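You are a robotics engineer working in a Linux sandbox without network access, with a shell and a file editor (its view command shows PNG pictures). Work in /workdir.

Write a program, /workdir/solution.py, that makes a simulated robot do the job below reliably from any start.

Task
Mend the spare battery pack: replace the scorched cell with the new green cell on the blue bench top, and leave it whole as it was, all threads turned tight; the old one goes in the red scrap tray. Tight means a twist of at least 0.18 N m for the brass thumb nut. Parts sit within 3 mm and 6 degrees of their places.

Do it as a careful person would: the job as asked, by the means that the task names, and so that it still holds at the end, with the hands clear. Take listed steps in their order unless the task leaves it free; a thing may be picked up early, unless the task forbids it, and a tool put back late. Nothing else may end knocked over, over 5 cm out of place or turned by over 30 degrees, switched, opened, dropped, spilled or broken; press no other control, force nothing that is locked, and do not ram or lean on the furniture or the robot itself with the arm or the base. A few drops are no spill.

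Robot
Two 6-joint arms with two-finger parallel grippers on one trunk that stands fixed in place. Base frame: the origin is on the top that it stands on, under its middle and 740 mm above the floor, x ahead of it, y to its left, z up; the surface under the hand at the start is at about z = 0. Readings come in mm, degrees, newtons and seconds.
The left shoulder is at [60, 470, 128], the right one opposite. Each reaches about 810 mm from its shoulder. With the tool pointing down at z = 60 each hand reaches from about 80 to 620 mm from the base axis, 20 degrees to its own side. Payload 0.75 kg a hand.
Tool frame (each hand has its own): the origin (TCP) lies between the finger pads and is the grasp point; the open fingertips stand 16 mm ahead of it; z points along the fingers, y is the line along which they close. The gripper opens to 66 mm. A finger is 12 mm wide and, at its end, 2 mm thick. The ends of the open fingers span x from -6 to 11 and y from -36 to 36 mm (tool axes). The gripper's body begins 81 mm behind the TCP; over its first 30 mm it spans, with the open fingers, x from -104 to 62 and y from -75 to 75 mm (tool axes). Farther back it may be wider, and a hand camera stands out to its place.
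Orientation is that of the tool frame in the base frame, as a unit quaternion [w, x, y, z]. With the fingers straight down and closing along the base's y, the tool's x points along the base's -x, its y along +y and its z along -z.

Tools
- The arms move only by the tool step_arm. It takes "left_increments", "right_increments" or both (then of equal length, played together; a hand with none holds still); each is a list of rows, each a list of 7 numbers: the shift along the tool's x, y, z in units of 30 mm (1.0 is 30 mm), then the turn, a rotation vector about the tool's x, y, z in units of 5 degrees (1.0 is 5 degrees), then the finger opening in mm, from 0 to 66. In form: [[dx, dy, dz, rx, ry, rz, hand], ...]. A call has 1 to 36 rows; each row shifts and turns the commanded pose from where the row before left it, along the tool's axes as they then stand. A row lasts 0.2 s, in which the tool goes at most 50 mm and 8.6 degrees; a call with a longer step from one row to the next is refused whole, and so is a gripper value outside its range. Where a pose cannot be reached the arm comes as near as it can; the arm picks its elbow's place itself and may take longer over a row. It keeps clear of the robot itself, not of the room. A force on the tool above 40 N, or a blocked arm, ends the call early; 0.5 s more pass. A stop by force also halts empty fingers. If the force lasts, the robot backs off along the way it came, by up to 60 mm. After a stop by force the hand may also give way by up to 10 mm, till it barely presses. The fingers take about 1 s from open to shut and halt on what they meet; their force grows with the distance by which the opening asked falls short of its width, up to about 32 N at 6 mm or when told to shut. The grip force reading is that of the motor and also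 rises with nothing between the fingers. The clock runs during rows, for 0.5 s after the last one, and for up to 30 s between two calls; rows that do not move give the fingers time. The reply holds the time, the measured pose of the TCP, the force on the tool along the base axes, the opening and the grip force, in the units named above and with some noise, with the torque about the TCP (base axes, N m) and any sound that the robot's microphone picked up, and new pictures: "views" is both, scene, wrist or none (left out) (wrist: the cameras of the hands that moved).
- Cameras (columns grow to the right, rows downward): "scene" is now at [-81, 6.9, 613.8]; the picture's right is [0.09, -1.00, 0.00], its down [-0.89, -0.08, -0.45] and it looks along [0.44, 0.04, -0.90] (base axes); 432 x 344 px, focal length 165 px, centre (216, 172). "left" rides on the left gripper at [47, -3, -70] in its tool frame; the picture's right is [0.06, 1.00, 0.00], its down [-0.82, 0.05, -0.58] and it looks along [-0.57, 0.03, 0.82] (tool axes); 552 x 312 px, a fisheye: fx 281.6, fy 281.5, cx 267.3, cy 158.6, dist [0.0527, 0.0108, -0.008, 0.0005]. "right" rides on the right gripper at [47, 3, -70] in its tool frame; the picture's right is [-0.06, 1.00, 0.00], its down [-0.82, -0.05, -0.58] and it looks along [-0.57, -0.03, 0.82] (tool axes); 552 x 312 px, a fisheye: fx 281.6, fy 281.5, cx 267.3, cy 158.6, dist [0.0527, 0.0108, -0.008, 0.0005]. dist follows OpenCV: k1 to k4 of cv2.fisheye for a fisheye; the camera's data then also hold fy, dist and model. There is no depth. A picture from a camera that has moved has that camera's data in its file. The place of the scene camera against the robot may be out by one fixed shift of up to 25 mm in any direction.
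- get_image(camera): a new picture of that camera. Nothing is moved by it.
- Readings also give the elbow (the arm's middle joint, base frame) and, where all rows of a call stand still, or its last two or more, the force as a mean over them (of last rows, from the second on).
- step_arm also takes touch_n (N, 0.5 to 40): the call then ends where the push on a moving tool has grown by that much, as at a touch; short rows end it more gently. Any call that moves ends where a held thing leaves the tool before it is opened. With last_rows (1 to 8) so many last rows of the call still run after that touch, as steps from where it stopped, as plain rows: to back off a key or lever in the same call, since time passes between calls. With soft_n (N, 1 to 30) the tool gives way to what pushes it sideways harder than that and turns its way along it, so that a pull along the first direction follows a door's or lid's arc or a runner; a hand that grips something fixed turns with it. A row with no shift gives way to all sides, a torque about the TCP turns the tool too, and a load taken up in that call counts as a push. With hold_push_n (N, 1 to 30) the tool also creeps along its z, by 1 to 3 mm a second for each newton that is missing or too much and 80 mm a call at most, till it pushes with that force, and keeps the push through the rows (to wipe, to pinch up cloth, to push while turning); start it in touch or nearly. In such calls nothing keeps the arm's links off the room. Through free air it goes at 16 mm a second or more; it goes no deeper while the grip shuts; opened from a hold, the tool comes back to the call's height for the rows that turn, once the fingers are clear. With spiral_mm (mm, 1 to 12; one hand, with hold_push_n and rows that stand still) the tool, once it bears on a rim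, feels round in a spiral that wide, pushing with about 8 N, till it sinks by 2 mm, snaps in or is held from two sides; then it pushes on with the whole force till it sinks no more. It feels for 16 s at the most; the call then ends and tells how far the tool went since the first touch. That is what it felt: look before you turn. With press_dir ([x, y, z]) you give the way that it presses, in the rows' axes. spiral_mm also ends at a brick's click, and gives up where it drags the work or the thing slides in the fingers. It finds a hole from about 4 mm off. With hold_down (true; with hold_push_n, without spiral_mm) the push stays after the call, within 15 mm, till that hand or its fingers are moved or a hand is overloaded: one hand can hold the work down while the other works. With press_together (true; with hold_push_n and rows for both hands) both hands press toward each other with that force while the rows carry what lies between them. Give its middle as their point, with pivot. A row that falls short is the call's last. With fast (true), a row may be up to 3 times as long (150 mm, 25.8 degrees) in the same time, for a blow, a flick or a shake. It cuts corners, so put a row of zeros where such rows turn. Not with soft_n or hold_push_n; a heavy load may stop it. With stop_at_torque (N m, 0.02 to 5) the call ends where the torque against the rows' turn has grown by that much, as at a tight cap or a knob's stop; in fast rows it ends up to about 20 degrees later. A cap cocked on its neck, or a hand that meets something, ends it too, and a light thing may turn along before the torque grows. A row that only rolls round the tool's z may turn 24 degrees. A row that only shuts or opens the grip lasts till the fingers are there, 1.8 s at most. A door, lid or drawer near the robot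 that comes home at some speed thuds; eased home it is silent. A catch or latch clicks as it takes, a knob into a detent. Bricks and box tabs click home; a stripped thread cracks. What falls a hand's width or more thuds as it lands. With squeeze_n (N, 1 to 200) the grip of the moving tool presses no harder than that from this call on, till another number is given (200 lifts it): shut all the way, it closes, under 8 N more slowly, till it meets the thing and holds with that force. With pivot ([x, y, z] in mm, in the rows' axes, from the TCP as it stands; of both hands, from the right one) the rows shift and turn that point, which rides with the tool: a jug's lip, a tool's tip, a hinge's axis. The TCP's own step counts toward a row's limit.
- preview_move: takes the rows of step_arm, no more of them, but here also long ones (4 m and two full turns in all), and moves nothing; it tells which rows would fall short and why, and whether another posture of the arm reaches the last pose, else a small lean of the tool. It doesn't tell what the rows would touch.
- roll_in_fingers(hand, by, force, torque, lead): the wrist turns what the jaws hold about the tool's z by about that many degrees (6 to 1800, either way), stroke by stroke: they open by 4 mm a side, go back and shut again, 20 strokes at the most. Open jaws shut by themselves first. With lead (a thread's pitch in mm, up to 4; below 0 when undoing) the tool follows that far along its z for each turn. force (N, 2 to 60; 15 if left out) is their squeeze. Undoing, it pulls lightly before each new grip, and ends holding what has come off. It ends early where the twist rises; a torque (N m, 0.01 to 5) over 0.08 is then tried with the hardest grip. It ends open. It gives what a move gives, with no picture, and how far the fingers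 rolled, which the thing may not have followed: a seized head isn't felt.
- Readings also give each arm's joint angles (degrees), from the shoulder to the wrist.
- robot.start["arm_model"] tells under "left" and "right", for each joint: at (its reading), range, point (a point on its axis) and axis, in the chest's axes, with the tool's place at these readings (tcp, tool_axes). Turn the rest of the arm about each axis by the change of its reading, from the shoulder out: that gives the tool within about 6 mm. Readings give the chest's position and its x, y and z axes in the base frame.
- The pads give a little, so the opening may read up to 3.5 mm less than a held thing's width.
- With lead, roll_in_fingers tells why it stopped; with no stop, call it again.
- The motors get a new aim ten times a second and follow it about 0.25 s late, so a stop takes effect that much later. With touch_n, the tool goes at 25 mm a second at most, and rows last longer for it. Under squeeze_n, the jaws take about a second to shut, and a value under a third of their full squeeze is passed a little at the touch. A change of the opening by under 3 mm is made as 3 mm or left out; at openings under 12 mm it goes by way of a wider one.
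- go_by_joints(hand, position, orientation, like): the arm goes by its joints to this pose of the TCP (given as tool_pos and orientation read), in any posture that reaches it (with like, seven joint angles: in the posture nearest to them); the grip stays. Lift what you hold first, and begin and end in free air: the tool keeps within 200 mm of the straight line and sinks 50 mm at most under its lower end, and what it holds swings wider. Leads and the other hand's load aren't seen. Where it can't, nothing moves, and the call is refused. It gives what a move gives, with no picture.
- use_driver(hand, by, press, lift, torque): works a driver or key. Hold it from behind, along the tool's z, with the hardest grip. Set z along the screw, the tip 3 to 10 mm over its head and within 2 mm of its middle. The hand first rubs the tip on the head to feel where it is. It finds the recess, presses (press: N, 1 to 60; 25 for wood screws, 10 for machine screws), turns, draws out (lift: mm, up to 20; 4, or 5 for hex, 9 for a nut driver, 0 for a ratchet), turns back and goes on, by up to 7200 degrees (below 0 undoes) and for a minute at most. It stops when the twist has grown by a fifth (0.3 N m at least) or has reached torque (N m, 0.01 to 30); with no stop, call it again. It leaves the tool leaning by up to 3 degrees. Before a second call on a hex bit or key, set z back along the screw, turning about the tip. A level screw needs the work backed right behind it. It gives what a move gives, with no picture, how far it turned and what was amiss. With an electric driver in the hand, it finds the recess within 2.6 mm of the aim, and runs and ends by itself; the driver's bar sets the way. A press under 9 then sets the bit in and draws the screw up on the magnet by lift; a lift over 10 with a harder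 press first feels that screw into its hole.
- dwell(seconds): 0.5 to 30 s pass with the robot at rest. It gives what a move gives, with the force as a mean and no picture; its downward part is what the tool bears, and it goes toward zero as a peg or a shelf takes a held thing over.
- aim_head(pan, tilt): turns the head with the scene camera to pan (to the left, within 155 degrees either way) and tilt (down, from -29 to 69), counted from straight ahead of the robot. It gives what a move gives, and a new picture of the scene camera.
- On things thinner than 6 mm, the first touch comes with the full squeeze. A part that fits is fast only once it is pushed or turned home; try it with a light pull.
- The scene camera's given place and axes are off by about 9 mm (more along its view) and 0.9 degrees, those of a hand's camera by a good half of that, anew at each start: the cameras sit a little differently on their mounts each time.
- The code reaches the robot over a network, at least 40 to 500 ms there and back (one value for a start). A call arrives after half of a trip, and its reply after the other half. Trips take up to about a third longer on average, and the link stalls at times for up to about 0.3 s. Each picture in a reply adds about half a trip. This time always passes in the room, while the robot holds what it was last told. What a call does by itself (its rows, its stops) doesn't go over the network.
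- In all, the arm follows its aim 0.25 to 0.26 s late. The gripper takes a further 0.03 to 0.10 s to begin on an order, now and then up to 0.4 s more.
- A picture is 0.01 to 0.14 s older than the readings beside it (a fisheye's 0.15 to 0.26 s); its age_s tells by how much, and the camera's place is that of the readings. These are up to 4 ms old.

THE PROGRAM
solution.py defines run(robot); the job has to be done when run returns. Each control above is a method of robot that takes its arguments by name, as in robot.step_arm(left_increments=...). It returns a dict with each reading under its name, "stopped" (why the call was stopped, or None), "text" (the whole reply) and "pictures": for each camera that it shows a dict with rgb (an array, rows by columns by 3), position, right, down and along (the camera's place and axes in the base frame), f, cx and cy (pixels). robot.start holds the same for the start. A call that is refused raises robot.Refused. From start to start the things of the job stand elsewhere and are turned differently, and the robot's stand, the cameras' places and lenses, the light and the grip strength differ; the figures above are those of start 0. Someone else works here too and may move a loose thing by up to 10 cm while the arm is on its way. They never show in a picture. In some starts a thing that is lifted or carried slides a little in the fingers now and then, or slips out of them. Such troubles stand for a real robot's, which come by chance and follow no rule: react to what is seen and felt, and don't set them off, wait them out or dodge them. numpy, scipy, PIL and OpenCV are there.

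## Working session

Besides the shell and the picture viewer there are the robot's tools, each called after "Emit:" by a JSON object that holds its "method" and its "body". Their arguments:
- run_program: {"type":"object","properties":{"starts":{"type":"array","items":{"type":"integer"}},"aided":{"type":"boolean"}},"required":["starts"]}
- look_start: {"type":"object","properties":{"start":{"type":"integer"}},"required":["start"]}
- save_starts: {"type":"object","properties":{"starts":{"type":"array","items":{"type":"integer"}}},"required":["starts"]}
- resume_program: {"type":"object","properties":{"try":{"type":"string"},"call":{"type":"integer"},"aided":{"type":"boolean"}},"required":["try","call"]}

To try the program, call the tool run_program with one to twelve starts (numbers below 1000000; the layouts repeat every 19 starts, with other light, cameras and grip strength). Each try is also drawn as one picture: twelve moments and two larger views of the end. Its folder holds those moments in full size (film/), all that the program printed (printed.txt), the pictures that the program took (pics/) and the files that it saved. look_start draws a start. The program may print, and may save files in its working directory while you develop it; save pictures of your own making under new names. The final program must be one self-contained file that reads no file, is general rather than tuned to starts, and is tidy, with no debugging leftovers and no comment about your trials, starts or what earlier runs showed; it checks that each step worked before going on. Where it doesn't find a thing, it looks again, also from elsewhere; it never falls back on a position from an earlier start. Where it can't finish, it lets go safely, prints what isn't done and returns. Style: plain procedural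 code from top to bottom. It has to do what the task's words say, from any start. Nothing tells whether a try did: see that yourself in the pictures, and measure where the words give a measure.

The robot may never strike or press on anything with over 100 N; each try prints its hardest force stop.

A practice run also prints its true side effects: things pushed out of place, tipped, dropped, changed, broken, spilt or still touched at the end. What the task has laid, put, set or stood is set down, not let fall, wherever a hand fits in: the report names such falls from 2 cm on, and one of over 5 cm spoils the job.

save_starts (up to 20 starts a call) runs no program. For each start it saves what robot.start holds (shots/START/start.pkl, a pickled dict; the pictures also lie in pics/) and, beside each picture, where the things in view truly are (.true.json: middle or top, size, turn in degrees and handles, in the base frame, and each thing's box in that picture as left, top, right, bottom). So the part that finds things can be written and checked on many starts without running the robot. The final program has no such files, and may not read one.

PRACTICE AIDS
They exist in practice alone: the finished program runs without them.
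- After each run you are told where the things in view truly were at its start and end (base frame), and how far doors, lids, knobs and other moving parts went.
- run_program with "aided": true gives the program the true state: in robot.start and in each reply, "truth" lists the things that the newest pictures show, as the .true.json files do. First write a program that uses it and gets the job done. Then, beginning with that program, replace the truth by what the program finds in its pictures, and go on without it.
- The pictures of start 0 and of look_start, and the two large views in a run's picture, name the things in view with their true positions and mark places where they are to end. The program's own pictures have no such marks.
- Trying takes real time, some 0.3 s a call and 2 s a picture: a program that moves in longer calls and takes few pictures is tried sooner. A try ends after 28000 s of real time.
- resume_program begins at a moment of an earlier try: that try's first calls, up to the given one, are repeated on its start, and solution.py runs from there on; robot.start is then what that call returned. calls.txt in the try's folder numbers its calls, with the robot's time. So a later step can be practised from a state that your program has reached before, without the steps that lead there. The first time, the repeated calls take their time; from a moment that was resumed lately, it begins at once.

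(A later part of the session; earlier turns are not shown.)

Emit:
{"method": "run_program", "body": {"starts": [1006,1009,1010,1000,1002,1004,1007,1011,117,123], "aided": true}}

```text
start 1006: the program ran to its end; ended at 657 s after 268 calls; force stops 0; side effects: none; picture: runs/034_start1006/film.png
truly, at the start (base frame, mm): battery pack base middle [160.0, 133.0, 63.0], turned -120.0 degrees; green cell middle [252.0, -129.0, 22.0], turned -90.0 degrees; battery pack hood middle [160.0, 133.0, 65.0], turned -120.0 degrees; brass thumb nut middle [206.0, 213.0, 124.0], turned -120.0 degrees; brass thumb nut middle [113.0, 54.0, 124.0], turned -120.0 degrees; scrap top [290.0, -255.0, 4.0], turned -90.0 degrees; bench meter range knob middle [424.0, 479.0, 50.0], turned to 0.0 degrees (shut 0.0, open 180.0); safety goggles middle [560.0, -420.0, 37.0], turned -115.0 degrees; bench meter middle [545.0, 550.0, 45.0], turned -85.0 degrees; red scrap tray middle [290.0, -255.0, 16.0], turned -90.0 degrees; battery leaflet middle [544.0, 65.0, 133.0], turned -83.0 degrees
truly, at the end (base frame, mm): battery pack base middle [160.0, 133.0, 63.0], turned -120.0 degrees; green cell middle [252.0, -129.0, 22.0], turned -90.0 degrees; battery pack hood middle [160.0, 133.0, 65.0], turned -120.0 degrees; brass thumb nut middle [425.0, 139.0, 13.0], turned 153.0 degrees; brass thumb nut middle [113.0, 54.0, 124.0], turned -120.0 degrees; scrap top [290.0, -255.0, 4.0], turned -90.0 degrees; bench meter range knob middle [424.0, 479.0, 50.0], turned to 0.0 degrees (shut 0.0, open 180.0); red scrap tray middle [290.0, -255.0, 16.0], turned -90.0 degrees; safety goggles middle [560.0, -420.0, 37.0], turned -115.0 degrees; bench meter middle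 [545.0, 550.0, 45.0], turned -85.0 degrees
truly, parts that move: bench meter range knob turns from 0 (shut) to 180 (open) degrees: 0 at the start, 0 to 0 on the way, 0 at the end
0:0 1:19 2:79 Trying again: the hand does not get round the nut.
Trying again: the nut slipped out of the left hand.
Trying again: the nut cannot be found.
Trying again: the nut cannot be found.
Trying again: the nut cannot be found.
Stopped: the nut cannot be found. Not done: topple, check, topple, check, back.
end call 268 t 657.0

start 1009: the program ran to its end; ended at 1239 s after 522 calls; force stops 0; side effects: none; picture: runs/034_start1009/film.png
truly, at the start (base frame, mm): battery pack base middle [140.0, 156.0, 63.0], turned -15.0 degrees; green cell middle [302.0, -79.0, 22.0], turned -90.0 degrees; battery pack hood middle [140.0, 156.0, 65.0], turned -15.0 degrees; brass thumb nut middle [51.0, 181.0, 124.0], turned -15.0 degrees; brass thumb nut middle [228.0, 132.0, 124.0], turned -15.0 degrees; scrap top [375.0, 38.0, 4.0], turned 11.0 degrees; battery leaflet middle [578.0, 187.0, 133.0], turned -91.0 degrees; safety goggles middle [610.0, -370.0, 37.0], turned -115.0 degrees; red scrap tray middle [375.0, 38.0, 16.0], turned 11.0 degrees
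truly, at the end (base frame, mm): battery pack base middle [140.0, 156.0, 63.0], turned -15.0 degrees; green cell middle [302.0, -79.0, 22.0], turned -90.0 degrees; battery pack hood middle [140.0, 156.0, 65.0], turned -15.0 degrees; brass thumb nut middle [280.0, 495.0, 8.0], turned -157.0 degrees; brass thumb nut middle [228.0, 132.0, 124.0], turned -15.0 degrees; scrap top [375.0, 38.0, 4.0], turned 11.0 degrees; bench meter range knob middle [474.0, 529.0, 50.0], turned to 0.0 degrees (shut 0.0, open 180.0); safety goggles middle [610.0, -370.0, 37.0], turned -115.0 degrees; bench meter middle [595.0, 600.0, 45.0], turned -85.0 degrees; battery leaflet middle [578.0, 187.0, 133.0], turned -91.0 degrees
truly, parts that move: bench meter range knob turns from 0 (shut) to 180 (open) degrees: 0 at the start, 0 to 0 on the way, 0 at the end
0:0 1:19 2:81 Trying again: the hand does not get round the nut.
Trying again: the hand does not get round the nut.
Trying again: the hand does not get round the nut.
Trying again: the hand does not get round the nut.
Trying again: the hand does not get round the nut.
Stopped: the hand does not get round the nut. Not done: topple, check, topple, check, back.
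end call 522 t 1238.6

start 1010: the program ran to its end; ended at 1174 s after 518 calls; force stops 0; side effects: none; picture: runs/034_start1010/film.png
truly, at the start (base frame, mm): battery pack base middle [155.0, 118.0, 63.0], turned -86.0 degrees; green cell middle [202.0, -79.0, 22.0], turned -90.0 degrees; battery pack hood middle [155.0, 118.0, 65.0], turned -86.0 degrees; brass thumb nut middle [149.0, 209.0, 124.0], turned -86.0 degrees; brass thumb nut middle [161.0, 26.0, 124.0], turned -86.0 degrees; scrap top [240.0, -205.0, 4.0], turned -90.0 degrees; bench meter range knob middle [374.0, 529.0, 50.0], turned to 0.0 degrees (shut 0.0, open 180.0); battery leaflet middle [394.0, 236.0, 133.0], turned -104.0 degrees; bench meter middle [495.0, 600.0, 45.0], turned -85.0 degrees; safety goggles middle [510.0, -370.0, 37.0], turned -115.0 degrees; red scrap tray middle [240.0, -205.0, 16.0], turned -90.0 degrees
truly, at the end (base frame, mm): battery pack base middle [155.0, 118.0, 63.0], turned -86.0 degrees; green cell middle [202.0, -79.0, 22.0], turned -90.0 degrees; battery pack hood middle [155.0, 118.0, 65.0], turned -86.0 degrees; brass thumb nut middle [246.0, 520.0, 8.0], turned -45.0 degrees; brass thumb nut middle [161.0, 26.0, 124.0], turned -86.0 degrees; scrap top [240.0, -205.0, 4.0], turned -90.0 degrees; bench meter range knob middle [374.0, 529.0, 50.0], turned to 0.0 degrees (shut 0.0, open 180.0); battery leaflet middle [394.0, 236.0, 133.0], turned -104.0 degrees; safety goggles middle [510.0, -370.0, 37.0], turned -115.0 degrees; bench meter middle [495.0, 600.0, 45.0], turned -85.0 degrees; red scrap tray middle [240.0, -205.0, 16.0], turned -90.0 degrees
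truly, parts that move: bench meter range knob turns from 0 (shut) to 180 (open) degrees: 0 at the start, 0 to 0 on the way, 0 at the end
0:0 1:19 2:79 Trying again: the hand does not get round the nut.
Trying again: the hand does not get round the nut.
Trying again: the hand does not get round the nut.
Trying again: the hand does not get round the nut.
Trying again: the hand does not get round the nut.
Stopped: the hand does not get round the nut. Not done: topple, check, topple, check, back.
end call 518 t 1174.2

start 1000: the program ran to its end; ended at 1315 s after 656 calls; force stops 0; side effects: none; picture: runs/034_start1000/film.png
truly, at the start (base frame, mm): battery pack base middle [48.0, 194.0, 63.0], turned -112.0 degrees; green cell middle [102.0, -79.0, 22.0], turned -90.0 degrees; battery pack hood middle [48.0, 194.0, 65.0], turned -112.0 degrees; brass thumb nut middle [82.0, 280.0, 124.0], turned -112.0 degrees; brass thumb nut middle [14.0, 109.0, 124.0], turned -112.0 degrees; scrap top [140.0, -205.0, 4.0], turned -90.0 degrees; safety goggles middle [410.0, -370.0, 37.0], turned -115.0 degrees; bench meter range knob middle [274.0, 529.0, 50.0], turned to 0.0 degrees (shut 0.0, open 180.0); battery leaflet middle [390.0, 28.0, 133.0], turned -96.0 degrees; bench meter middle [395.0, 600.0, 45.0], turned -85.0 degrees; red scrap tray middle [140.0, -205.0, 16.0], turned -90.0 degrees
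truly, at the end (base frame, mm): battery pack base middle [48.0, 195.0, 63.0], turned -112.0 degrees; green cell middle [102.0, -79.0, 22.0], turned -90.0 degrees; battery pack hood middle [48.0, 195.0, 65.0], turned -112.0 degrees; brass thumb nut middle [252.0, 309.0, 8.0], turned 62.0 degrees; brass thumb nut middle [14.0, 109.0, 124.0], turned -112.0 degrees; scrap top [140.0, -205.0, 4.0], turned -90.0 degrees; bench meter range knob middle [274.0, 529.0, 50.0], turned to 0.0 degrees (shut 0.0, open 180.0); safety goggles middle [410.0, -370.0, 37.0], turned -115.0 degrees; bench meter middle [395.0, 600.0, 45.0], turned -85.0 degrees; red scrap tray middle [140.0, -205.0, 16.0], turned -90.0 degrees
truly, parts that move: bench meter range knob turns from 0 (shut) to 180 (open) degrees: 0 at the start, 0 to 0 on the way, 0 at the end
0:0 1:19 2:80 3:97 4:169 5:187 Trying again: the hand does not get round the nut.
Trying again: the hand does not get round the nut.
Trying again: the hand does not get round the nut.
Trying again: the hand does not get round the nut.
Trying again: the hand does not get round the nut.
Stopped: the hand does not get round the nut. Not done: check, back.
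end call 656 t 1314.8

start 1002: the program ran to its end; ended at 1152 s after 517 calls; force stops 0; side effects: none; picture: runs/034_start1002/film.png
truly, at the start (base frame, mm): battery pack base middle [269.0, 181.0, 63.0], turned -25.0 degrees; green cell middle [302.0, -79.0, 22.0], turned -90.0 degrees; battery pack hood middle [269.0, 181.0, 65.0], turned -25.0 degrees; brass thumb nut middle [185.0, 220.0, 124.0], turned -25.0 degrees; brass thumb nut middle [352.0, 143.0, 124.0], turned -25.0 degrees; scrap top [340.0, -205.0, 4.0], turned -90.0 degrees; red scrap tray middle [340.0, -205.0, 16.0], turned -90.0 degrees; safety goggles middle [610.0, -370.0, 37.0], turned -115.0 degrees
truly, at the end (base frame, mm): battery pack base middle [269.0, 181.0, 63.0], turned -25.0 degrees; green cell middle [302.0, -79.0, 22.0], turned -90.0 degrees; battery pack hood middle [269.0, 181.0, 65.0], turned -25.0 degrees; brass thumb nut middle [325.0, 493.0, 8.0], turned -92.0 degrees; brass thumb nut middle [352.0, 143.0, 124.0], turned -25.0 degrees; scrap top [340.0, -205.0, 4.0], turned -90.0 degrees; bench meter range knob middle [474.0, 529.0, 50.0], turned to 0.0 degrees (shut 0.0, open 180.0); red scrap tray middle [340.0, -205.0, 16.0], turned -90.0 degrees; safety goggles middle [610.0, -370.0, 37.0], turned -115.0 degrees; bench meter middle [595.0, 600.0, 45.0], turned -85.0 degrees
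truly, parts that move: bench meter range knob turns from 0 (shut) to 180 (open) degrees: 0 at the start, 0 to 0 on the way, 0 at the end
0:0 1:19 2:79 Trying again: the hand does not get round the nut.
Trying again: the hand does not get round the nut.
Trying again: the hand does not get round the nut.
Trying again: the hand does not get round the nut.
Trying again: the hand does not get round the nut.
Stopped: the hand does not get round the nut. Not done: topple, check, topple, check, back.
end call 517 t 1151.5

start 1004: the program ran to its end; ended at 1223 s after 518 calls; force stops 0; side effects: none; picture: runs/034_start1004/film.png
truly, at the start (base frame, mm): battery pack base middle [202.0, 102.0, 63.0], turned -80.0 degrees; green cell middle [152.0, -129.0, 22.0], turned -90.0 degrees; battery pack hood middle [202.0, 102.0, 65.0], turned -80.0 degrees; brass thumb nut middle [185.0, 193.0, 124.0], turned -80.0 degrees; brass thumb nut middle [219.0, 12.0, 124.0], turned -80.0 degrees; scrap top [190.0, -255.0, 4.0], turned -90.0 degrees; battery leaflet middle [411.0, 108.0, 133.0], turned -86.0 degrees; red scrap tray middle [190.0, -255.0, 16.0], turned -90.0 degrees; bench meter range knob middle [324.0, 479.0, 50.0], turned to 0.0 degrees (shut 0.0, open 180.0)
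truly, at the end (base frame, mm): battery pack base middle [202.0, 102.0, 63.0], turned -80.0 degrees; green cell middle [152.0, -129.0, 22.0], turned -90.0 degrees; battery pack hood middle [202.0, 102.0, 65.0], turned -80.0 degrees; brass thumb nut middle [73.0, 272.0, 8.0], turned -167.0 degrees; brass thumb nut middle [219.0, 12.0, 124.0], turned -80.0 degrees; scrap top [190.0, -255.0, 4.0], turned -90.0 degrees; bench meter range knob middle [324.0, 479.0, 50.0], turned to 0.0 degrees (shut 0.0, open 180.0); safety goggles middle [460.0, -420.0, 37.0], turned -115.0 degrees; bench meter middle [446.0, 550.0, 45.0], turned -85.0 degrees; red scrap tray middle [190.0, -255.0, 16.0], turned -90.0 degrees; battery leaflet middle [411.0, 108.0, 133.0], turned -86.0 degrees
truly, parts that move: bench meter range knob turns from 0 (shut) to 180 (open) degrees: 0 at the start, 0 to 0 on the way, 0 at the end
0:0 1:19 2:79 Trying again: the hand does not get round the nut.
Trying again: the hand does not get round the nut.
Trying again: the hand does not get round the nut.
Trying again: the hand does not get round the nut.
Trying again: the hand does not get round the nut.
Stopped: the hand does not get round the nut. Not done: topple, check, topple, check, back.
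end call 518 t 1223.0

start 1007: the program ran to its end; ended at 559 s after 235 calls; force stops 0; side effects: none; picture: runs/034_start1007/film.png
truly, at the start (base frame, mm): battery pack base middle [175.0, 52.0, 63.0], turned -95.0 degrees; green cell middle [302.0, -79.0, 22.0], turned -90.0 degrees; battery pack hood middle [175.0, 52.0, 65.0], turned -95.0 degrees; brass thumb nut middle [183.0, 144.0, 124.0], turned -95.0 degrees; brass thumb nut middle [166.0, -39.0, 124.0], turned -95.0 degrees; scrap top [340.0, -205.0, 4.0], turned -90.0 degrees; battery leaflet middle [499.0, 217.0, 133.0], turned -82.0 degrees; red scrap tray middle [340.0, -205.0, 16.0], turned -90.0 degrees; bench meter range knob middle [474.0, 529.0, 50.0], turned to 0.0 degrees (shut 0.0, open 180.0)
truly, at the end (base frame, mm): battery pack base middle [175.0, 52.0, 63.0], turned -95.0 degrees; green cell middle [302.0, -79.0, 22.0], turned -90.0 degrees; battery pack hood middle [175.0, 52.0, 65.0], turned -95.0 degrees; brass thumb nut middle [183.0, 144.0, 130.0], turned -97.0 degrees; brass thumb nut middle [166.0, -39.0, 124.0], turned -95.0 degrees; scrap top [340.0, -205.0, 4.0], turned -90.0 degrees; battery leaflet middle [499.0, 217.0, 133.0], turned -82.0 degrees; red scrap tray middle [340.0, -205.0, 16.0], turned -90.0 degrees; safety goggles middle [610.0, -370.0, 37.0], turned -115.0 degrees
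truly, parts that move: bench meter range knob turns from 0 (shut) to 180 (open) degrees: 0 at the start, 0 to 0 on the way, 0 at the end
0:0 1:19 2:80 3:100 4:177 5:196 6:205 The pack is mended.
end call 235 t 559.4

start 1011: the program ran to its end; ended at 1236 s after 519 calls; force stops 0; side effects: none; picture: runs/034_start1011/film.png
truly, at the start (base frame, mm): battery pack base middle [207.0, 92.0, 63.0], turned -51.0 degrees; green cell middle [252.0, -179.0, 22.0], turned -90.0 degrees; battery pack hood middle [207.0, 92.0, 65.0], turned -51.0 degrees; brass thumb nut middle [149.0, 164.0, 124.0], turned -51.0 degrees; brass thumb nut middle [264.0, 21.0, 124.0], turned -51.0 degrees; scrap top [290.0, -305.0, 4.0], turned -90.0 degrees; bench meter range knob middle [424.0, 429.0, 50.0], turned to 0.0 degrees (shut 0.0, open 180.0); bench meter middle [546.0, 500.0, 45.0], turned -85.0 degrees; battery leaflet middle [546.0, 68.0, 133.0], turned -85.0 degrees; red scrap tray middle [290.0, -305.0, 16.0], turned -90.0 degrees
truly, at the end (base frame, mm): battery pack base middle [207.0, 92.0, 63.0], turned -51.0 degrees; green cell middle [252.0, -179.0, 22.0], turned -90.0 degrees; battery pack hood middle [207.0, 92.0, 65.0], turned -51.0 degrees; brass thumb nut middle [287.0, 427.0, 8.0], turned -117.0 degrees; brass thumb nut middle [264.0, 21.0, 124.0], turned -51.0 degrees; scrap top [290.0, -305.0, 4.0], turned -90.0 degrees; bench meter range knob middle [424.0, 429.0, 50.0], turned to 0.0 degrees (shut 0.0, open 180.0); red scrap tray middle [290.0, -305.0, 16.0], turned -90.0 degrees; safety goggles middle [560.0, -470.0, 37.0], turned -115.0 degrees; bench meter middle [546.0, 500.0, 45.0], turned -85.0 degrees
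truly, parts that move: bench meter range knob turns from 0 (shut) to 180 (open) degrees: 0 at the start, 0 to 0 on the way, 0 at the end
0:0 1:19 2:80 Trying again: the hand does not get round the nut.
Trying again: the hand does not get round the nut.
Trying again: the hand does not get round the nut.
Trying again: the hand does not get round the nut.
Trying again: the hand does not get round the nut.
Stopped: the hand does not get round the nut. Not done: topple, check, topple, check, back.
end call 519 t 1235.5

start 117: the program ran to its end; ended at 1176 s after 521 calls; force stops 0; side effects: none; picture: runs/034_start117/film.png
truly, at the start (base frame, mm): battery pack base middle [155.0, 118.0, 63.0], turned -86.0 degrees; green cell middle [202.0, -79.0, 22.0], turned -90.0 degrees; battery pack hood middle [155.0, 118.0, 65.0], turned -86.0 degrees; brass thumb nut middle [149.0, 209.0, 124.0], turned -86.0 degrees; brass thumb nut middle [161.0, 26.0, 124.0], turned -86.0 degrees; scrap top [240.0, -205.0, 4.0], turned -90.0 degrees; bench meter range knob middle [374.0, 529.0, 50.0], turned to 0.0 degrees (shut 0.0, open 180.0); battery leaflet middle [394.0, 236.0, 133.0], turned -104.0 degrees; bench meter middle [495.0, 600.0, 45.0], turned -85.0 degrees; safety goggles middle [510.0, -370.0, 37.0], turned -115.0 degrees; red scrap tray middle [240.0, -205.0, 16.0], turned -90.0 degrees
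truly, at the end (base frame, mm): battery pack base middle [155.0, 118.0, 63.0], turned -86.0 degrees; green cell middle [202.0, -79.0, 22.0], turned -90.0 degrees; battery pack hood middle [155.0, 118.0, 65.0], turned -86.0 degrees; brass thumb nut middle [235.0, 553.0, 8.0], turned 172.0 degrees; brass thumb nut middle [161.0, 26.0, 124.0], turned -86.0 degrees; scrap top [240.0, -205.0, 4.0], turned -90.0 degrees; bench meter range knob middle [374.0, 529.0, 50.0], turned to 0.0 degrees (shut 0.0, open 180.0); battery leaflet middle [394.0, 236.0, 133.0], turned -104.0 degrees; safety goggles middle [510.0, -370.0, 37.0], turned -115.0 degrees; bench meter middle [495.0, 600.0, 45.0], turned -85.0 degrees; red scrap tray middle [240.0, -205.0, 16.0], turned -90.0 degrees
truly, parts that move: bench meter range knob turns from 0 (shut) to 180 (open) degrees: 0 at the start, 0 to 0 on the way, 0 at the end
0:0 1:19 2:79 Trying again: the hand does not get round the nut.
Trying again: the hand does not get round the nut.
Trying again: the hand does not get round the nut.
Trying again: the hand does not get round the nut.
Trying again: the hand does not get round the nut.
Stopped: the hand does not get round the nut. Not done: topple, check, topple, check, back.
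end call 521 t 1175.8

start 123: the program ran to its end; ended at 1322 s after 520 calls; force stops 0; side effects: none; picture: runs/034_start123/film.png
truly, at the start (base frame, mm): battery pack base middle [111.0, 149.0, 63.0], turned -84.0 degrees; green cell middle [102.0, -79.0, 22.0], turned -90.0 degrees; battery pack hood middle [111.0, 149.0, 65.0], turned -84.0 degrees; brass thumb nut middle [102.0, 241.0, 124.0], turned -84.0 degrees; brass thumb nut middle [121.0, 58.0, 124.0], turned -84.0 degrees; scrap top [140.0, -205.0, 4.0], turned -90.0 degrees; safety goggles middle [410.0, -370.0, 37.0], turned -115.0 degrees; battery leaflet middle [402.0, 197.0, 133.0], turned -87.0 degrees; bench meter range knob middle [274.0, 529.0, 50.0], turned to 0.0 degrees (shut 0.0, open 180.0); bench meter middle [395.0, 600.0, 45.0], turned -85.0 degrees; red scrap tray middle [140.0, -205.0, 16.0], turned -90.0 degrees
truly, at the end (base frame, mm): battery pack base middle [111.0, 149.0, 63.0], turned -84.0 degrees; green cell middle [102.0, -79.0, 22.0], turned -90.0 degrees; battery pack hood middle [111.0, 149.0, 65.0], turned -84.0 degrees; brass thumb nut middle [228.0, 372.0, 8.0], turned -19.0 degrees; brass thumb nut middle [121.0, 58.0, 124.0], turned -84.0 degrees; scrap top [140.0, -205.0, 4.0], turned -90.0 degrees; bench meter range knob middle [274.0, 529.0, 50.0], turned to 0.0 degrees (shut 0.0, open 180.0); safety goggles middle [410.0, -370.0, 37.0], turned -115.0 degrees; bench meter middle [395.0, 600.0, 45.0], turned -85.0 degrees; battery leaflet middle [402.0, 197.0, 133.0], turned -87.0 degrees; red scrap tray middle [140.0, -205.0, 16.0], turned -90.0 degrees
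truly, parts that move: bench meter range knob turns from 0 (shut) to 180 (open) degrees: 0 at the start, 0 to 0 on the way, 0 at the end
0:0 1:19 2:79 Trying again: the hand does not get round the nut.
Trying again: the hand does not get round the nut.
Trying again: the hand does not get round the nut.
Trying again: the hand does not get round the nut.
Trying again: the hand does not get round the nut.
Stopped: the hand does not get round the nut. Not done: topple, check, topple, check, back.
end call 520 t 1322.3
```

```bash
cd /workdir; sed -n '/== 1/,$p' runs/034_start1002/log.txt | cut -c1-190 | sed -n 8,75p; echo; sed -n '/== 1/,$p' runs/034_start1006/log.txt | cut -c1-190 | sed -n 30,130p
```

```text
  [54] l nut [179.7 218.6 121. ] -25.0 d [-0.54 -0.49 -1.06  0.17  0.09  0.  ] 0.76/0.96/43 0.76/0.96/43
  [56] l pack [263.6 180.2   0. ] -25.0 d [-0.02 -0.09  0.    0.    0.01  0.02] 0.95/0.92/320t 0.95/0.92/318 0.94/0.92/313 e [-0.94 -0.46  0.58  2.41  0.83 -0.42]
  [56] l nut [180.3 218.9 122.1] -25.0 d [ 0.05 -0.09  0.02 -0.08  0.03  0.  ] 0.89/0.99/55 0.89/0.99/55
  [56] nut height 122.1 1.217737867548129
  [59] l pack [263.7 180.3   0. ] -24.9 d [ 0.06  0.06 -0.   -0.    0.    0.1 ] 0.95/0.95/344t 0.95/0.95/347 0.95/0.95/347 e [-0.94 -0.48  0.61  2.42  0.78 -0.42]
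  [60] l settle 0 [-0.99  0.13 -1.54 -0.14 -0.03  0.11] F [0.5, 0.8, 1.5]
  [61] l pack [263.6 180.   -0. ] -25.0 d [-0.07 -0.31 -0.02 -0.02  0.01 -0.07] 0.93/0.92/309t 0.93/0.92/309 0.93/0.92/309 e [-0.95 -0.5   0.63  2.42  0.77 -0.42]
  [63] l settle glide [-0.24 -0.7   0.46 -0.13 -0.04 -0.14] F [-0.4, -0.9, 2.8]
  [63] l settle 0 [-0.24 -0.7   0.46 -0.13 -0.04 -0.14] F [-0.4, -0.9, 2.8]
  [65] l hold nut w 24.6 [ 0.2  -0.14  0.29  0.05 -0.06 -0.01] 0.89/1.00/51
  [68] l hold nut w 24.6 [-0.06 -0.03 -0.01  0.22 -0.04  0.  ] 0.92/1.00/57
  [68] spot nut [340. 310.] 14.999999999999998 65.85608168164399 0
  [72] l hold nut w 24.6 [-0.   -0.03 -0.    0.17 -0.03  0.  ] 0.93/0.97/57
  [76] l settle glide [-0.14  0.    1.15  0.02  0.11  0.05] F [-0.7, 1.4, 8.7]
  [79] l nut [339.5 309.9   0.7] 15.1 d [-0.35 -0.13  0.54  0.01 -0.16 -0.  ] 0.95/1.00/61 0.94/1.00/60 0.00/0.92/0
== 2 topple call 79 t 226.8 cpu 45
  [79] #### mode 0
  [82] l nut [339.5 310.    0.6] 15.0 d [-0.09  0.3  -0.36  0.13  0.02 -0.  ] 0.92/1.00/58 0.92/1.00/58 0.00/0.87/0
  [83] l settle 0 [-0.11 -0.44 -0.23 -0.02  0.09 -0.07] F [1.6, -0.9, 1.5]
  [84] l nut [339.4 310.2   0.6] 15.0 d [-0.21  0.17 -0.23 -0.13  0.19 -0.  ] 0.90/1.00/55 0.90/1.00/55 0.00/0.81/0
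  [86] l settle glide [-0.7  -0.37 -0.26  0.11 -0.08  0.09] F [0.5, -0.4, 1.5]
  [86] l settle 0 [-0.7  -0.37 -0.26  0.11 -0.08  0.09] F [0.5, -0.4, 1.5]
  [88] l hold nut w 24.6 [-0.34  0.51  0.24 -0.12 -0.13  0.01] 0.94/0.98/58
  [90] l hold nut w 24.6 [-0.13  0.02  0.13  0.09 -0.07  0.  ] 0.93/0.98/59
  [94] l hold nut w 24.6 [-0.08 -0.01  0.08  0.14 -0.13  0.  ] 0.87/0.96/55
  [98] l settle glide [-0.54 -0.09  1.34  0.12 -0.06  0.09] F [-2.9, 0.0, 16.8]
  [101] l nut [318.  492.7   0.3] 20.1 d [-0.49  0.14 -0.07  0.03  0.03 -0.  ] 0.80/1.00/45 0.78/1.00/44 0.00/0.96/0
  [106] l NO nut 0.00/1.00/0 0.00/1.00/0 0.00/1.00/0
  [109] l nut [319.7 492.5  -0.7] 20.1 d [ 1.36 -0.32 -1.25 -0.17 -0.    0.  ] 0.80/1.00/44 0.80/1.00/44 0.00/0.87/0
  [111] l nut [319.5 492.4  -0.6] 20.1 d [-0.14  0.01  0.68  0.01  0.09  0.  ] 0.83/1.00/46 0.83/1.00/46
  [114] l NO nut 1.00/1.00/7 0.00/0.04/0 0.00/0.14/0
  [117] l nut [320.1 492.6  -0.7] 20.1 d [ 1.46  0.25  0.81  0.03 -0.36  0.  ] 0.79/0.99/43 0.79/0.99/43 0.00/1.00/0
  [119] l nut [319.9 492.7  -0.8] 20.1 d [-0.26 -0.04  0.43 -0.03  0.11  0.  ] 0.74/1.00/36 0.74/1.00/36
  [122] l NO nut 1.00/1.00/11 0.00/0.14/0 0.00/0.05/0
  [125] l nut [320.  492.7  -0.7] 20.1 d [ 1.03  0.14  1.19  0.05 -0.38  0.  ] 0.79/0.99/42 0.79/0.99/42 0.00/1.00/0
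  [127] l nut [319.1 492.5  -0.7] 20.1 d [-0.9  -0.31  0.64 -0.03  0.13  0.  ] 0.66/1.00/29 0.66/1.00/29
  [130] l NO nut 1.00/1.00/11 0.00/-0.01/0 0.00/0.03/0
  [133] l nut [319.9 492.5  -0.8] 20.1 d [ 1.66  0.15  0.77  0.03 -0.33  0.  ] 0.83/1.00/47 0.83/1.00/47 0.00/1.00/0
  [135] l nut [319.6 492.7  -0.6] 20.1 d [-0.27  0.14  0.92  0.    0.04  0.  ] 0.67/1.00/30 0.67/1.00/30
  [138] l NO nut 0.00/0.07/0 0.00/0.18/0 0.00/0.06/0
  [141] l nut [320.  492.6  -0.8] 20.1 d [ 0.87 -0.14  0.38  0.01 -0.25  0.  ] 0.81/1.00/45 0.81/1.00/45 0.00/1.00/0
  [143] l nut [319.7 492.6  -0.8] 20.1 d [-0.25  0.07  0.83 -0.    0.06  0.  ] 0.72/1.00/34 0.72/1.00/34
  [146] l NO nut 1.00/1.00/9 0.00/-0.01/0 0.00/0.08/0
  [149] l nut [319.9 492.7  -0.6] 20.1 d [ 0.96  0.08  1.01  0.03 -0.28  0.  ] 0.76/0.99/39 0.76/0.99/39 0.00/0.94/0
  [151] l nut [319.5 492.3  -0.8] 20.1 d [-0.49 -0.47  0.38 -0.03  0.09  0.  ] 0.72/1.00/34 0.72/1.00/34
  [151] ! AGAIN the hand does not get round the nut
  [151] #### mode 0
  [154] l nut [317.7 492.5   0.5] 20.1 d [-0.87  0.39  2.32  0.11 -0.23 -0.  ] 0.94/1.00/60 0.94/1.00/59 0.00/1.00/0
  [155] l settle 0 [-0.56  0.06  0.78  0.07  0.03 -0.07] F [0.7, 0.1, 2.5]
  [156] l nut [317.1 492.7   0.8] 20.1 d [-1.24  0.04 -0.35 -0.03  0.16 -0.  ] 0.92/0.99/57 0.92/0.99/57 0.00/1.00/0
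  [158] l settle glide [-0.22  0.11  0.2   0.11  0.02  0.24] F [1.9, -0.4, 2.1]
  [158] l settle 0 [-0.22  0.11  0.2   0.11  0.02  0.24] F [1.9, -0.4, 2.1]
  [160] l hold nut w 24.6 [-0.36 -0.13  0.41  0.05  0.01 -0.  ] 0.93/0.95/57
  [162] l hold nut w 24.6 [-0.24  0.01  0.29  0.08 -0.02  0.  ] 0.94/0.96/59
  [166] l hold nut w 24.6 [-0.13 -0.01  0.11  0.13 -0.16  0.  ] 0.85/0.95/53
  [170] l settle glide [-0.12  0.44  1.67 -0.02  0.12  0.14] F [-2.8, 0.3, 10.7]
  [173] l nut [318.6 492.8   0.1] 20.1 d [-0.26 -0.19 -0.54  0.11 -0.23  0.  ] 0.83/1.00/49 0.83/1.00/49 0.00/0.80/0
  [178] l NO nut 0.99/1.00/7 0.99/1.00/7 0.00/1.00/0
  [181] l nut [320.3 493.1  -0.7] 20.1 d [ 1.4   0.23 -1.09 -0.07  0.05  0.  ] 0.80/1.00/43 0.80/1.00/43 0.00/0.90/0
  [183] l nut [319.8 492.8  -0.7] 20.1 d [-0.53 -0.36  0.66 -0.01  0.05  0.  ] 0.71/1.00/33 0.71/1.00/33
  [186] l NO nut 1.00/1.00/11 0.00/0.05/0 0.00/-0.02/0
  [189] l nut [320.3 492.9  -0.7] 20.1 d [ 1.13  0.13  0.77  0.01 -0.26  0.  ] 0.78/1.00/42 0.78/1.00/42 0.00/0.95/0
  [191] l nut [320.1 493.   -0.7] 20.1 d [-0.28  0.03  0.68  0.    0.07  0.  ] 0.73/1.00/35 0.73/1.00/35
  [194] l NO nut 1.00/1.00/9 0.00/0.01/0 0.00/0.06/0
  [197] l nut [320.4 492.9  -0.8] 20.1 d [ 0.98 -0.1   0.65 -0.01 -0.27  0.  ] 0.83/1.00/46 0.83/1.00/46 0.00/1.00/0
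  [199] l nut [319.8 492.8  -0.8] 20.1 d [-0.5  -0.11  0.78 -0.03  0.09  0.  ] 0.70/1.00/32 0.70/1.00/32
  [202] l NO nut 1.00/1.00/13 0.00/0.13/0 0.00/0.05/0
  [205] l nut [319.7 493.   -0.9] 20.1 d [ 0.8   0.29  0.83  0.06 -0.29  0.  ] 0.83/1.00/46 0.83/1.00/46 0.00/1.00/0

  [88] l hold nut w 24.5 [-0.01  0.57  0.22 -0.06 -0.06  0.03] 0.96/0.99/59
  [90] l hold nut w 24.5 [-0.09  0.01  0.06  0.   -0.11  0.  ] 0.95/0.99/60
  [94] l hold nut w 24.3 [ 0.31 -0.07  1.67  0.    0.06 -0.  ] 0.95/0.98/54 0.95/0.99/62 0.95/0.99/62
  [98] l settle glide [-0.35  0.03  2.45  0.11 -0.09  0.2 ] F [-4.3, 0.0, 18.0]
  [101] l nut [290.7 469.2  -0.4] 0.2 d [ 0.83 -0.77 -1.87  0.02  0.21  0.  ] 0.79/1.00/43 0.79/1.00/43 0.00/0.54/0
  [106] l NO nut 0.99/1.00/13 0.00/0.11/0 0.00/0.08/0
  [109] l nut [290.1 469.5  -0.9] 0.2 d [ 0.    0.35 -0.01 -0.16 -0.23  0.  ] 0.91/1.00/49 0.91/1.00/49 0.00/0.96/0
  [111] l nut [290.3 469.5  -0.7] 0.2 d [ 0.6  -0.02  1.01 -0.05 -0.13  0.  ] 0.75/1.00/37 0.75/1.00/37
  [114] l NO nut 0.99/1.00/15 0.00/0.18/0 0.00/0.05/0
  [117] l nut [290.1 469.1  -0.9] 0.2 d [ 0.03 -0.26  0.33  0.07 -0.08  0.  ] 0.92/1.00/50 0.92/1.00/50 0.00/0.94/0
  [119] l nut [290.  469.   -0.8] 0.2 d [ 0.27  0.01  0.87 -0.05 -0.09  0.  ] 0.79/1.00/41 0.79/1.00/41
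  [122] l NO nut 1.00/1.00/13 0.00/0.16/0 0.00/0.01/0
  [125] l nut [290.2 469.2  -0.9] 0.2 d [ 0.62  0.32  0.52  0.08 -0.14  0.  ] 0.91/1.00/48 0.91/1.00/48 0.00/0.99/0
  [127] l nut [290.2 468.2  -1. ] 0.2 d [ 0.29 -0.97  0.77 -0.09 -0.11  0.  ] 0.81/1.00/43 0.77/1.00/39
  [130] l NO nut 0.99/1.00/14 0.00/0.22/0 0.00/0.04/0
  [133] l nut [289.8 469.   -0.9] 0.2 d [ 0.11  1.04  0.9   0.13 -0.15  0.  ] 0.92/1.00/50 0.92/1.00/50 0.00/0.94/0
  [135] l nut [289.9 468.3  -0.7] 0.2 d [ 0.5  -0.75  1.02 -0.13 -0.08  0.  ] 0.78/1.00/40 0.78/1.00/40
  [138] l NO nut 0.99/1.00/13 0.00/0.09/0 0.00/0.11/0
  [141] l nut [290.6 469.2  -0.9] 0.2 d [ 1.06  1.27  0.4   0.17 -0.14  0.  ] 0.90/1.00/47 0.90/1.00/48 0.00/1.00/0
  [143] l nut [290.2 468.3  -0.9] 0.2 d [-0.16 -1.04  0.77 -0.13 -0.1   0.  ] 0.84/1.00/46 0.84/1.00/46
  [146] l NO nut 0.99/1.00/13 0.00/0.16/0 0.00/0.06/0
  [149] l nut [289.8 469.1  -0.9] 0.2 d [ 0.16  1.21  0.79  0.17 -0.16  0.  ] 0.91/1.00/49 0.92/1.00/49 0.00/0.99/0
  [151] l nut [289.9 468.1  -0.6] 0.2 d [ 0.53 -1.1   1.08 -0.09 -0.09  0.  ] 0.77/1.00/39 0.77/1.00/39
  [151] ! AGAIN the hand does not get round the nut
  [151] #### mode 1
  [154] l nut [289.6 469.7   0.5] 0.1 d [-0.06  1.89  1.68  0.16 -0.05 -0.  ] 0.89/1.00/54 0.89/1.00/54 0.00/0.99/0
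  [155] l settle 0 [ 0.02  0.38  1.17 -0.15 -0.03  0.11] F [0.4, -0.9, 1.6]
  [156] l nut [289.4 470.    0.8] 0.2 d [-0.53  0.03  0.01 -0.15  0.11 -0.  ] 0.93/1.00/58 0.93/1.00/58 0.00/0.84/0
  [158] l settle glide [-0.3  -0.38  0.07  0.12 -0.04  0.23] F [1.0, 0.6, 2.4]
  [158] l settle 0 [-0.3  -0.38  0.07  0.12 -0.04  0.23] F [1.0, 0.6, 2.4]
  [160] l hold nut w 24.3 [-0.15 -0.43 -0.08  0.15 -0.15 -0.02] 0.96/0.99/58
  [162] l hold nut w 24.3 [-0.19  0.12  0.37 -0.07 -0.01  0.  ] 0.97/0.98/60
  [163] STOP left stopped in row 13 (left hand): the held thing left the tool; the commanded pose is now the measured one [-1.6, -0.5, -0.2]
  [163] TEXT heard: thud
  [163] ! AGAIN the nut slipped out of the left hand
  [171] below []
  [173] l NO nut 0.00/0.99/0 0.00/-0.33/0
  [173] l NO nut 0.00/0.99/0 0.00/1.00/0 0.00/0.49/0
  [175] l NO nut 0.36/-0.16/1 0.00/0.84/0 0.00/-0.33/0
  [175] l NO nut 0.00/0.84/0 0.00/0.67/0 0.00/0.79/0
  [177] l NO nut 0.00/1.00/0 0.00/-0.33/0
  [177] l NO nut 0.46/0.32/13 0.00/0.75/0 0.00/0.59/0
  [179] l NO nut 0.00/0.00/0
  [179] l NO nut 0.70/0.30/34 0.28/-0.29/1 0.00/0.82/0
  [181] l NO nut 0.00/1.00/0 0.00/1.00/0 0.00/1.00/0
  [181] l NO nut 0.00/0.58/0 0.00/0.37/0 0.00/0.57/0
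  [183] l NO nut 0.00/0.00/0
  [183] l NO nut 0.57/0.32/21 0.00/0.00/0
  [185] l NO nut 0.00/-0.33/0
  [185] l NO nut 0.48/0.38/6 0.00/0.79/0 0.00/0.93/0
  [187] l NO nut 0.00/0.00/0
  [187] l NO nut 0.00/0.61/0 0.00/0.00/0
  [189] l NO nut 0.00/0.00/0
  [189] l NO nut 0.48/0.16/15 0.28/-0.24/1 0.00/1.00/0
  [189] ! AGAIN the nut cannot be found
  [196] below []
  [198] l NO nut 0.00/1.00/0 0.00/-0.33/0
  [198] l NO nut 0.00/0.65/0 0.00/0.79/0 0.00/0.50/0
  [200] l NO nut 0.20/-0.07/0 0.00/-0.33/0
  [200] l NO nut 0.00/0.95/0 0.00/0.95/0 0.00/1.00/0
  [202] l NO nut 0.00/0.98/0 0.00/-0.33/0
  [202] l NO nut 0.71/0.32/33 0.58/-0.32/8 0.48/0.98/2
  [204] l NO nut 0.00/0.00/0
  [204] l NO nut 0.63/0.40/19 0.53/0.26/6 0.00/0.75/0
  [206] l NO nut 0.00/1.00/0 0.00/1.00/0 0.00/1.00/0
  [206] l NO nut 0.00/0.82/0 0.00/0.40/0 0.00/0.94/0
  [208] l NO nut 0.00/0.00/0
  [208] l NO nut 0.55/0.36/20 0.00/0.00/0
  [210] l NO nut 0.00/-0.33/0
  [210] l NO nut 0.59/0.42/10 0.00/0.95/0 0.00/0.71/0
  [212] l NO nut 0.00/0.00/0
  [212] l NO nut 0.00/0.43/0 0.00/0.00/0
  [214] l NO nut 0.00/0.00/0
  [214] l NO nut 0.47/0.35/16 0.37/0.05/3 0.00/1.00/0
  [214] ! AGAIN the nut cannot be found
  [221] below []
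  [223] l NO nut 0.00/0.98/0 0.00/-0.33/0
  [223] l NO nut 0.00/0.44/0 0.00/0.89/0 0.00/0.49/0
  [225] l NO nut 0.37/-0.11/2 0.00/0.85/0 0.00/-0.33/0
  [225] l NO nut 0.00/0.85/0 0.00/0.69/0 0.00/0.91/0
  [227] l NO nut 0.00/-0.33/0
  [227] l NO nut 0.53/0.26/19 0.00/0.91/0 0.00/0.48/0
  [229] l NO nut 0.00/0.00/0
  [229] l NO nut 0.70/0.28/34 0.00/0.77/0 0.00/0.48/0
  [231] l NO nut 0.00/1.00/0 0.00/0.99/0 0.00/1.00/0
  [231] l NO nut 0.00/0.89/0 0.00/0.44/0 0.00/0.31/0
  [233] l NO nut 0.00/0.00/0
  [233] l NO nut 0.49/0.36/17 0.00/0.00/0
  [235] l NO nut 0.00/-0.33/0
  [235] l NO nut 0.47/-0.25/6 0.00/0.79/0 0.00/1.00/0
  [237] l NO nut 0.00/0.00/0
  [237] l NO nut 0.00/0.94/0 0.00/0.00/0
  [239] l NO nut 0.00/0.00/0
  [239] l NO nut 0.50/0.33/19 0.29/-0.20/1 0.00/1.00/0
  [239] ! AGAIN the nut cannot be found
  [246] below []
  [248] l NO nut 0.00/1.00/0 0.00/-0.33/0
  [248] l NO nut 0.00/0.58/0 0.00/0.82/0 0.00/0.49/0
  [250] l NO nut 0.00/0.67/0 0.00/0.96/0 0.00/-0.33/0
  [250] l NO nut 0.00/0.55/0 0.00/0.66/0 0.00/0.83/0
  [252] l NO nut 0.00/-0.33/0
```

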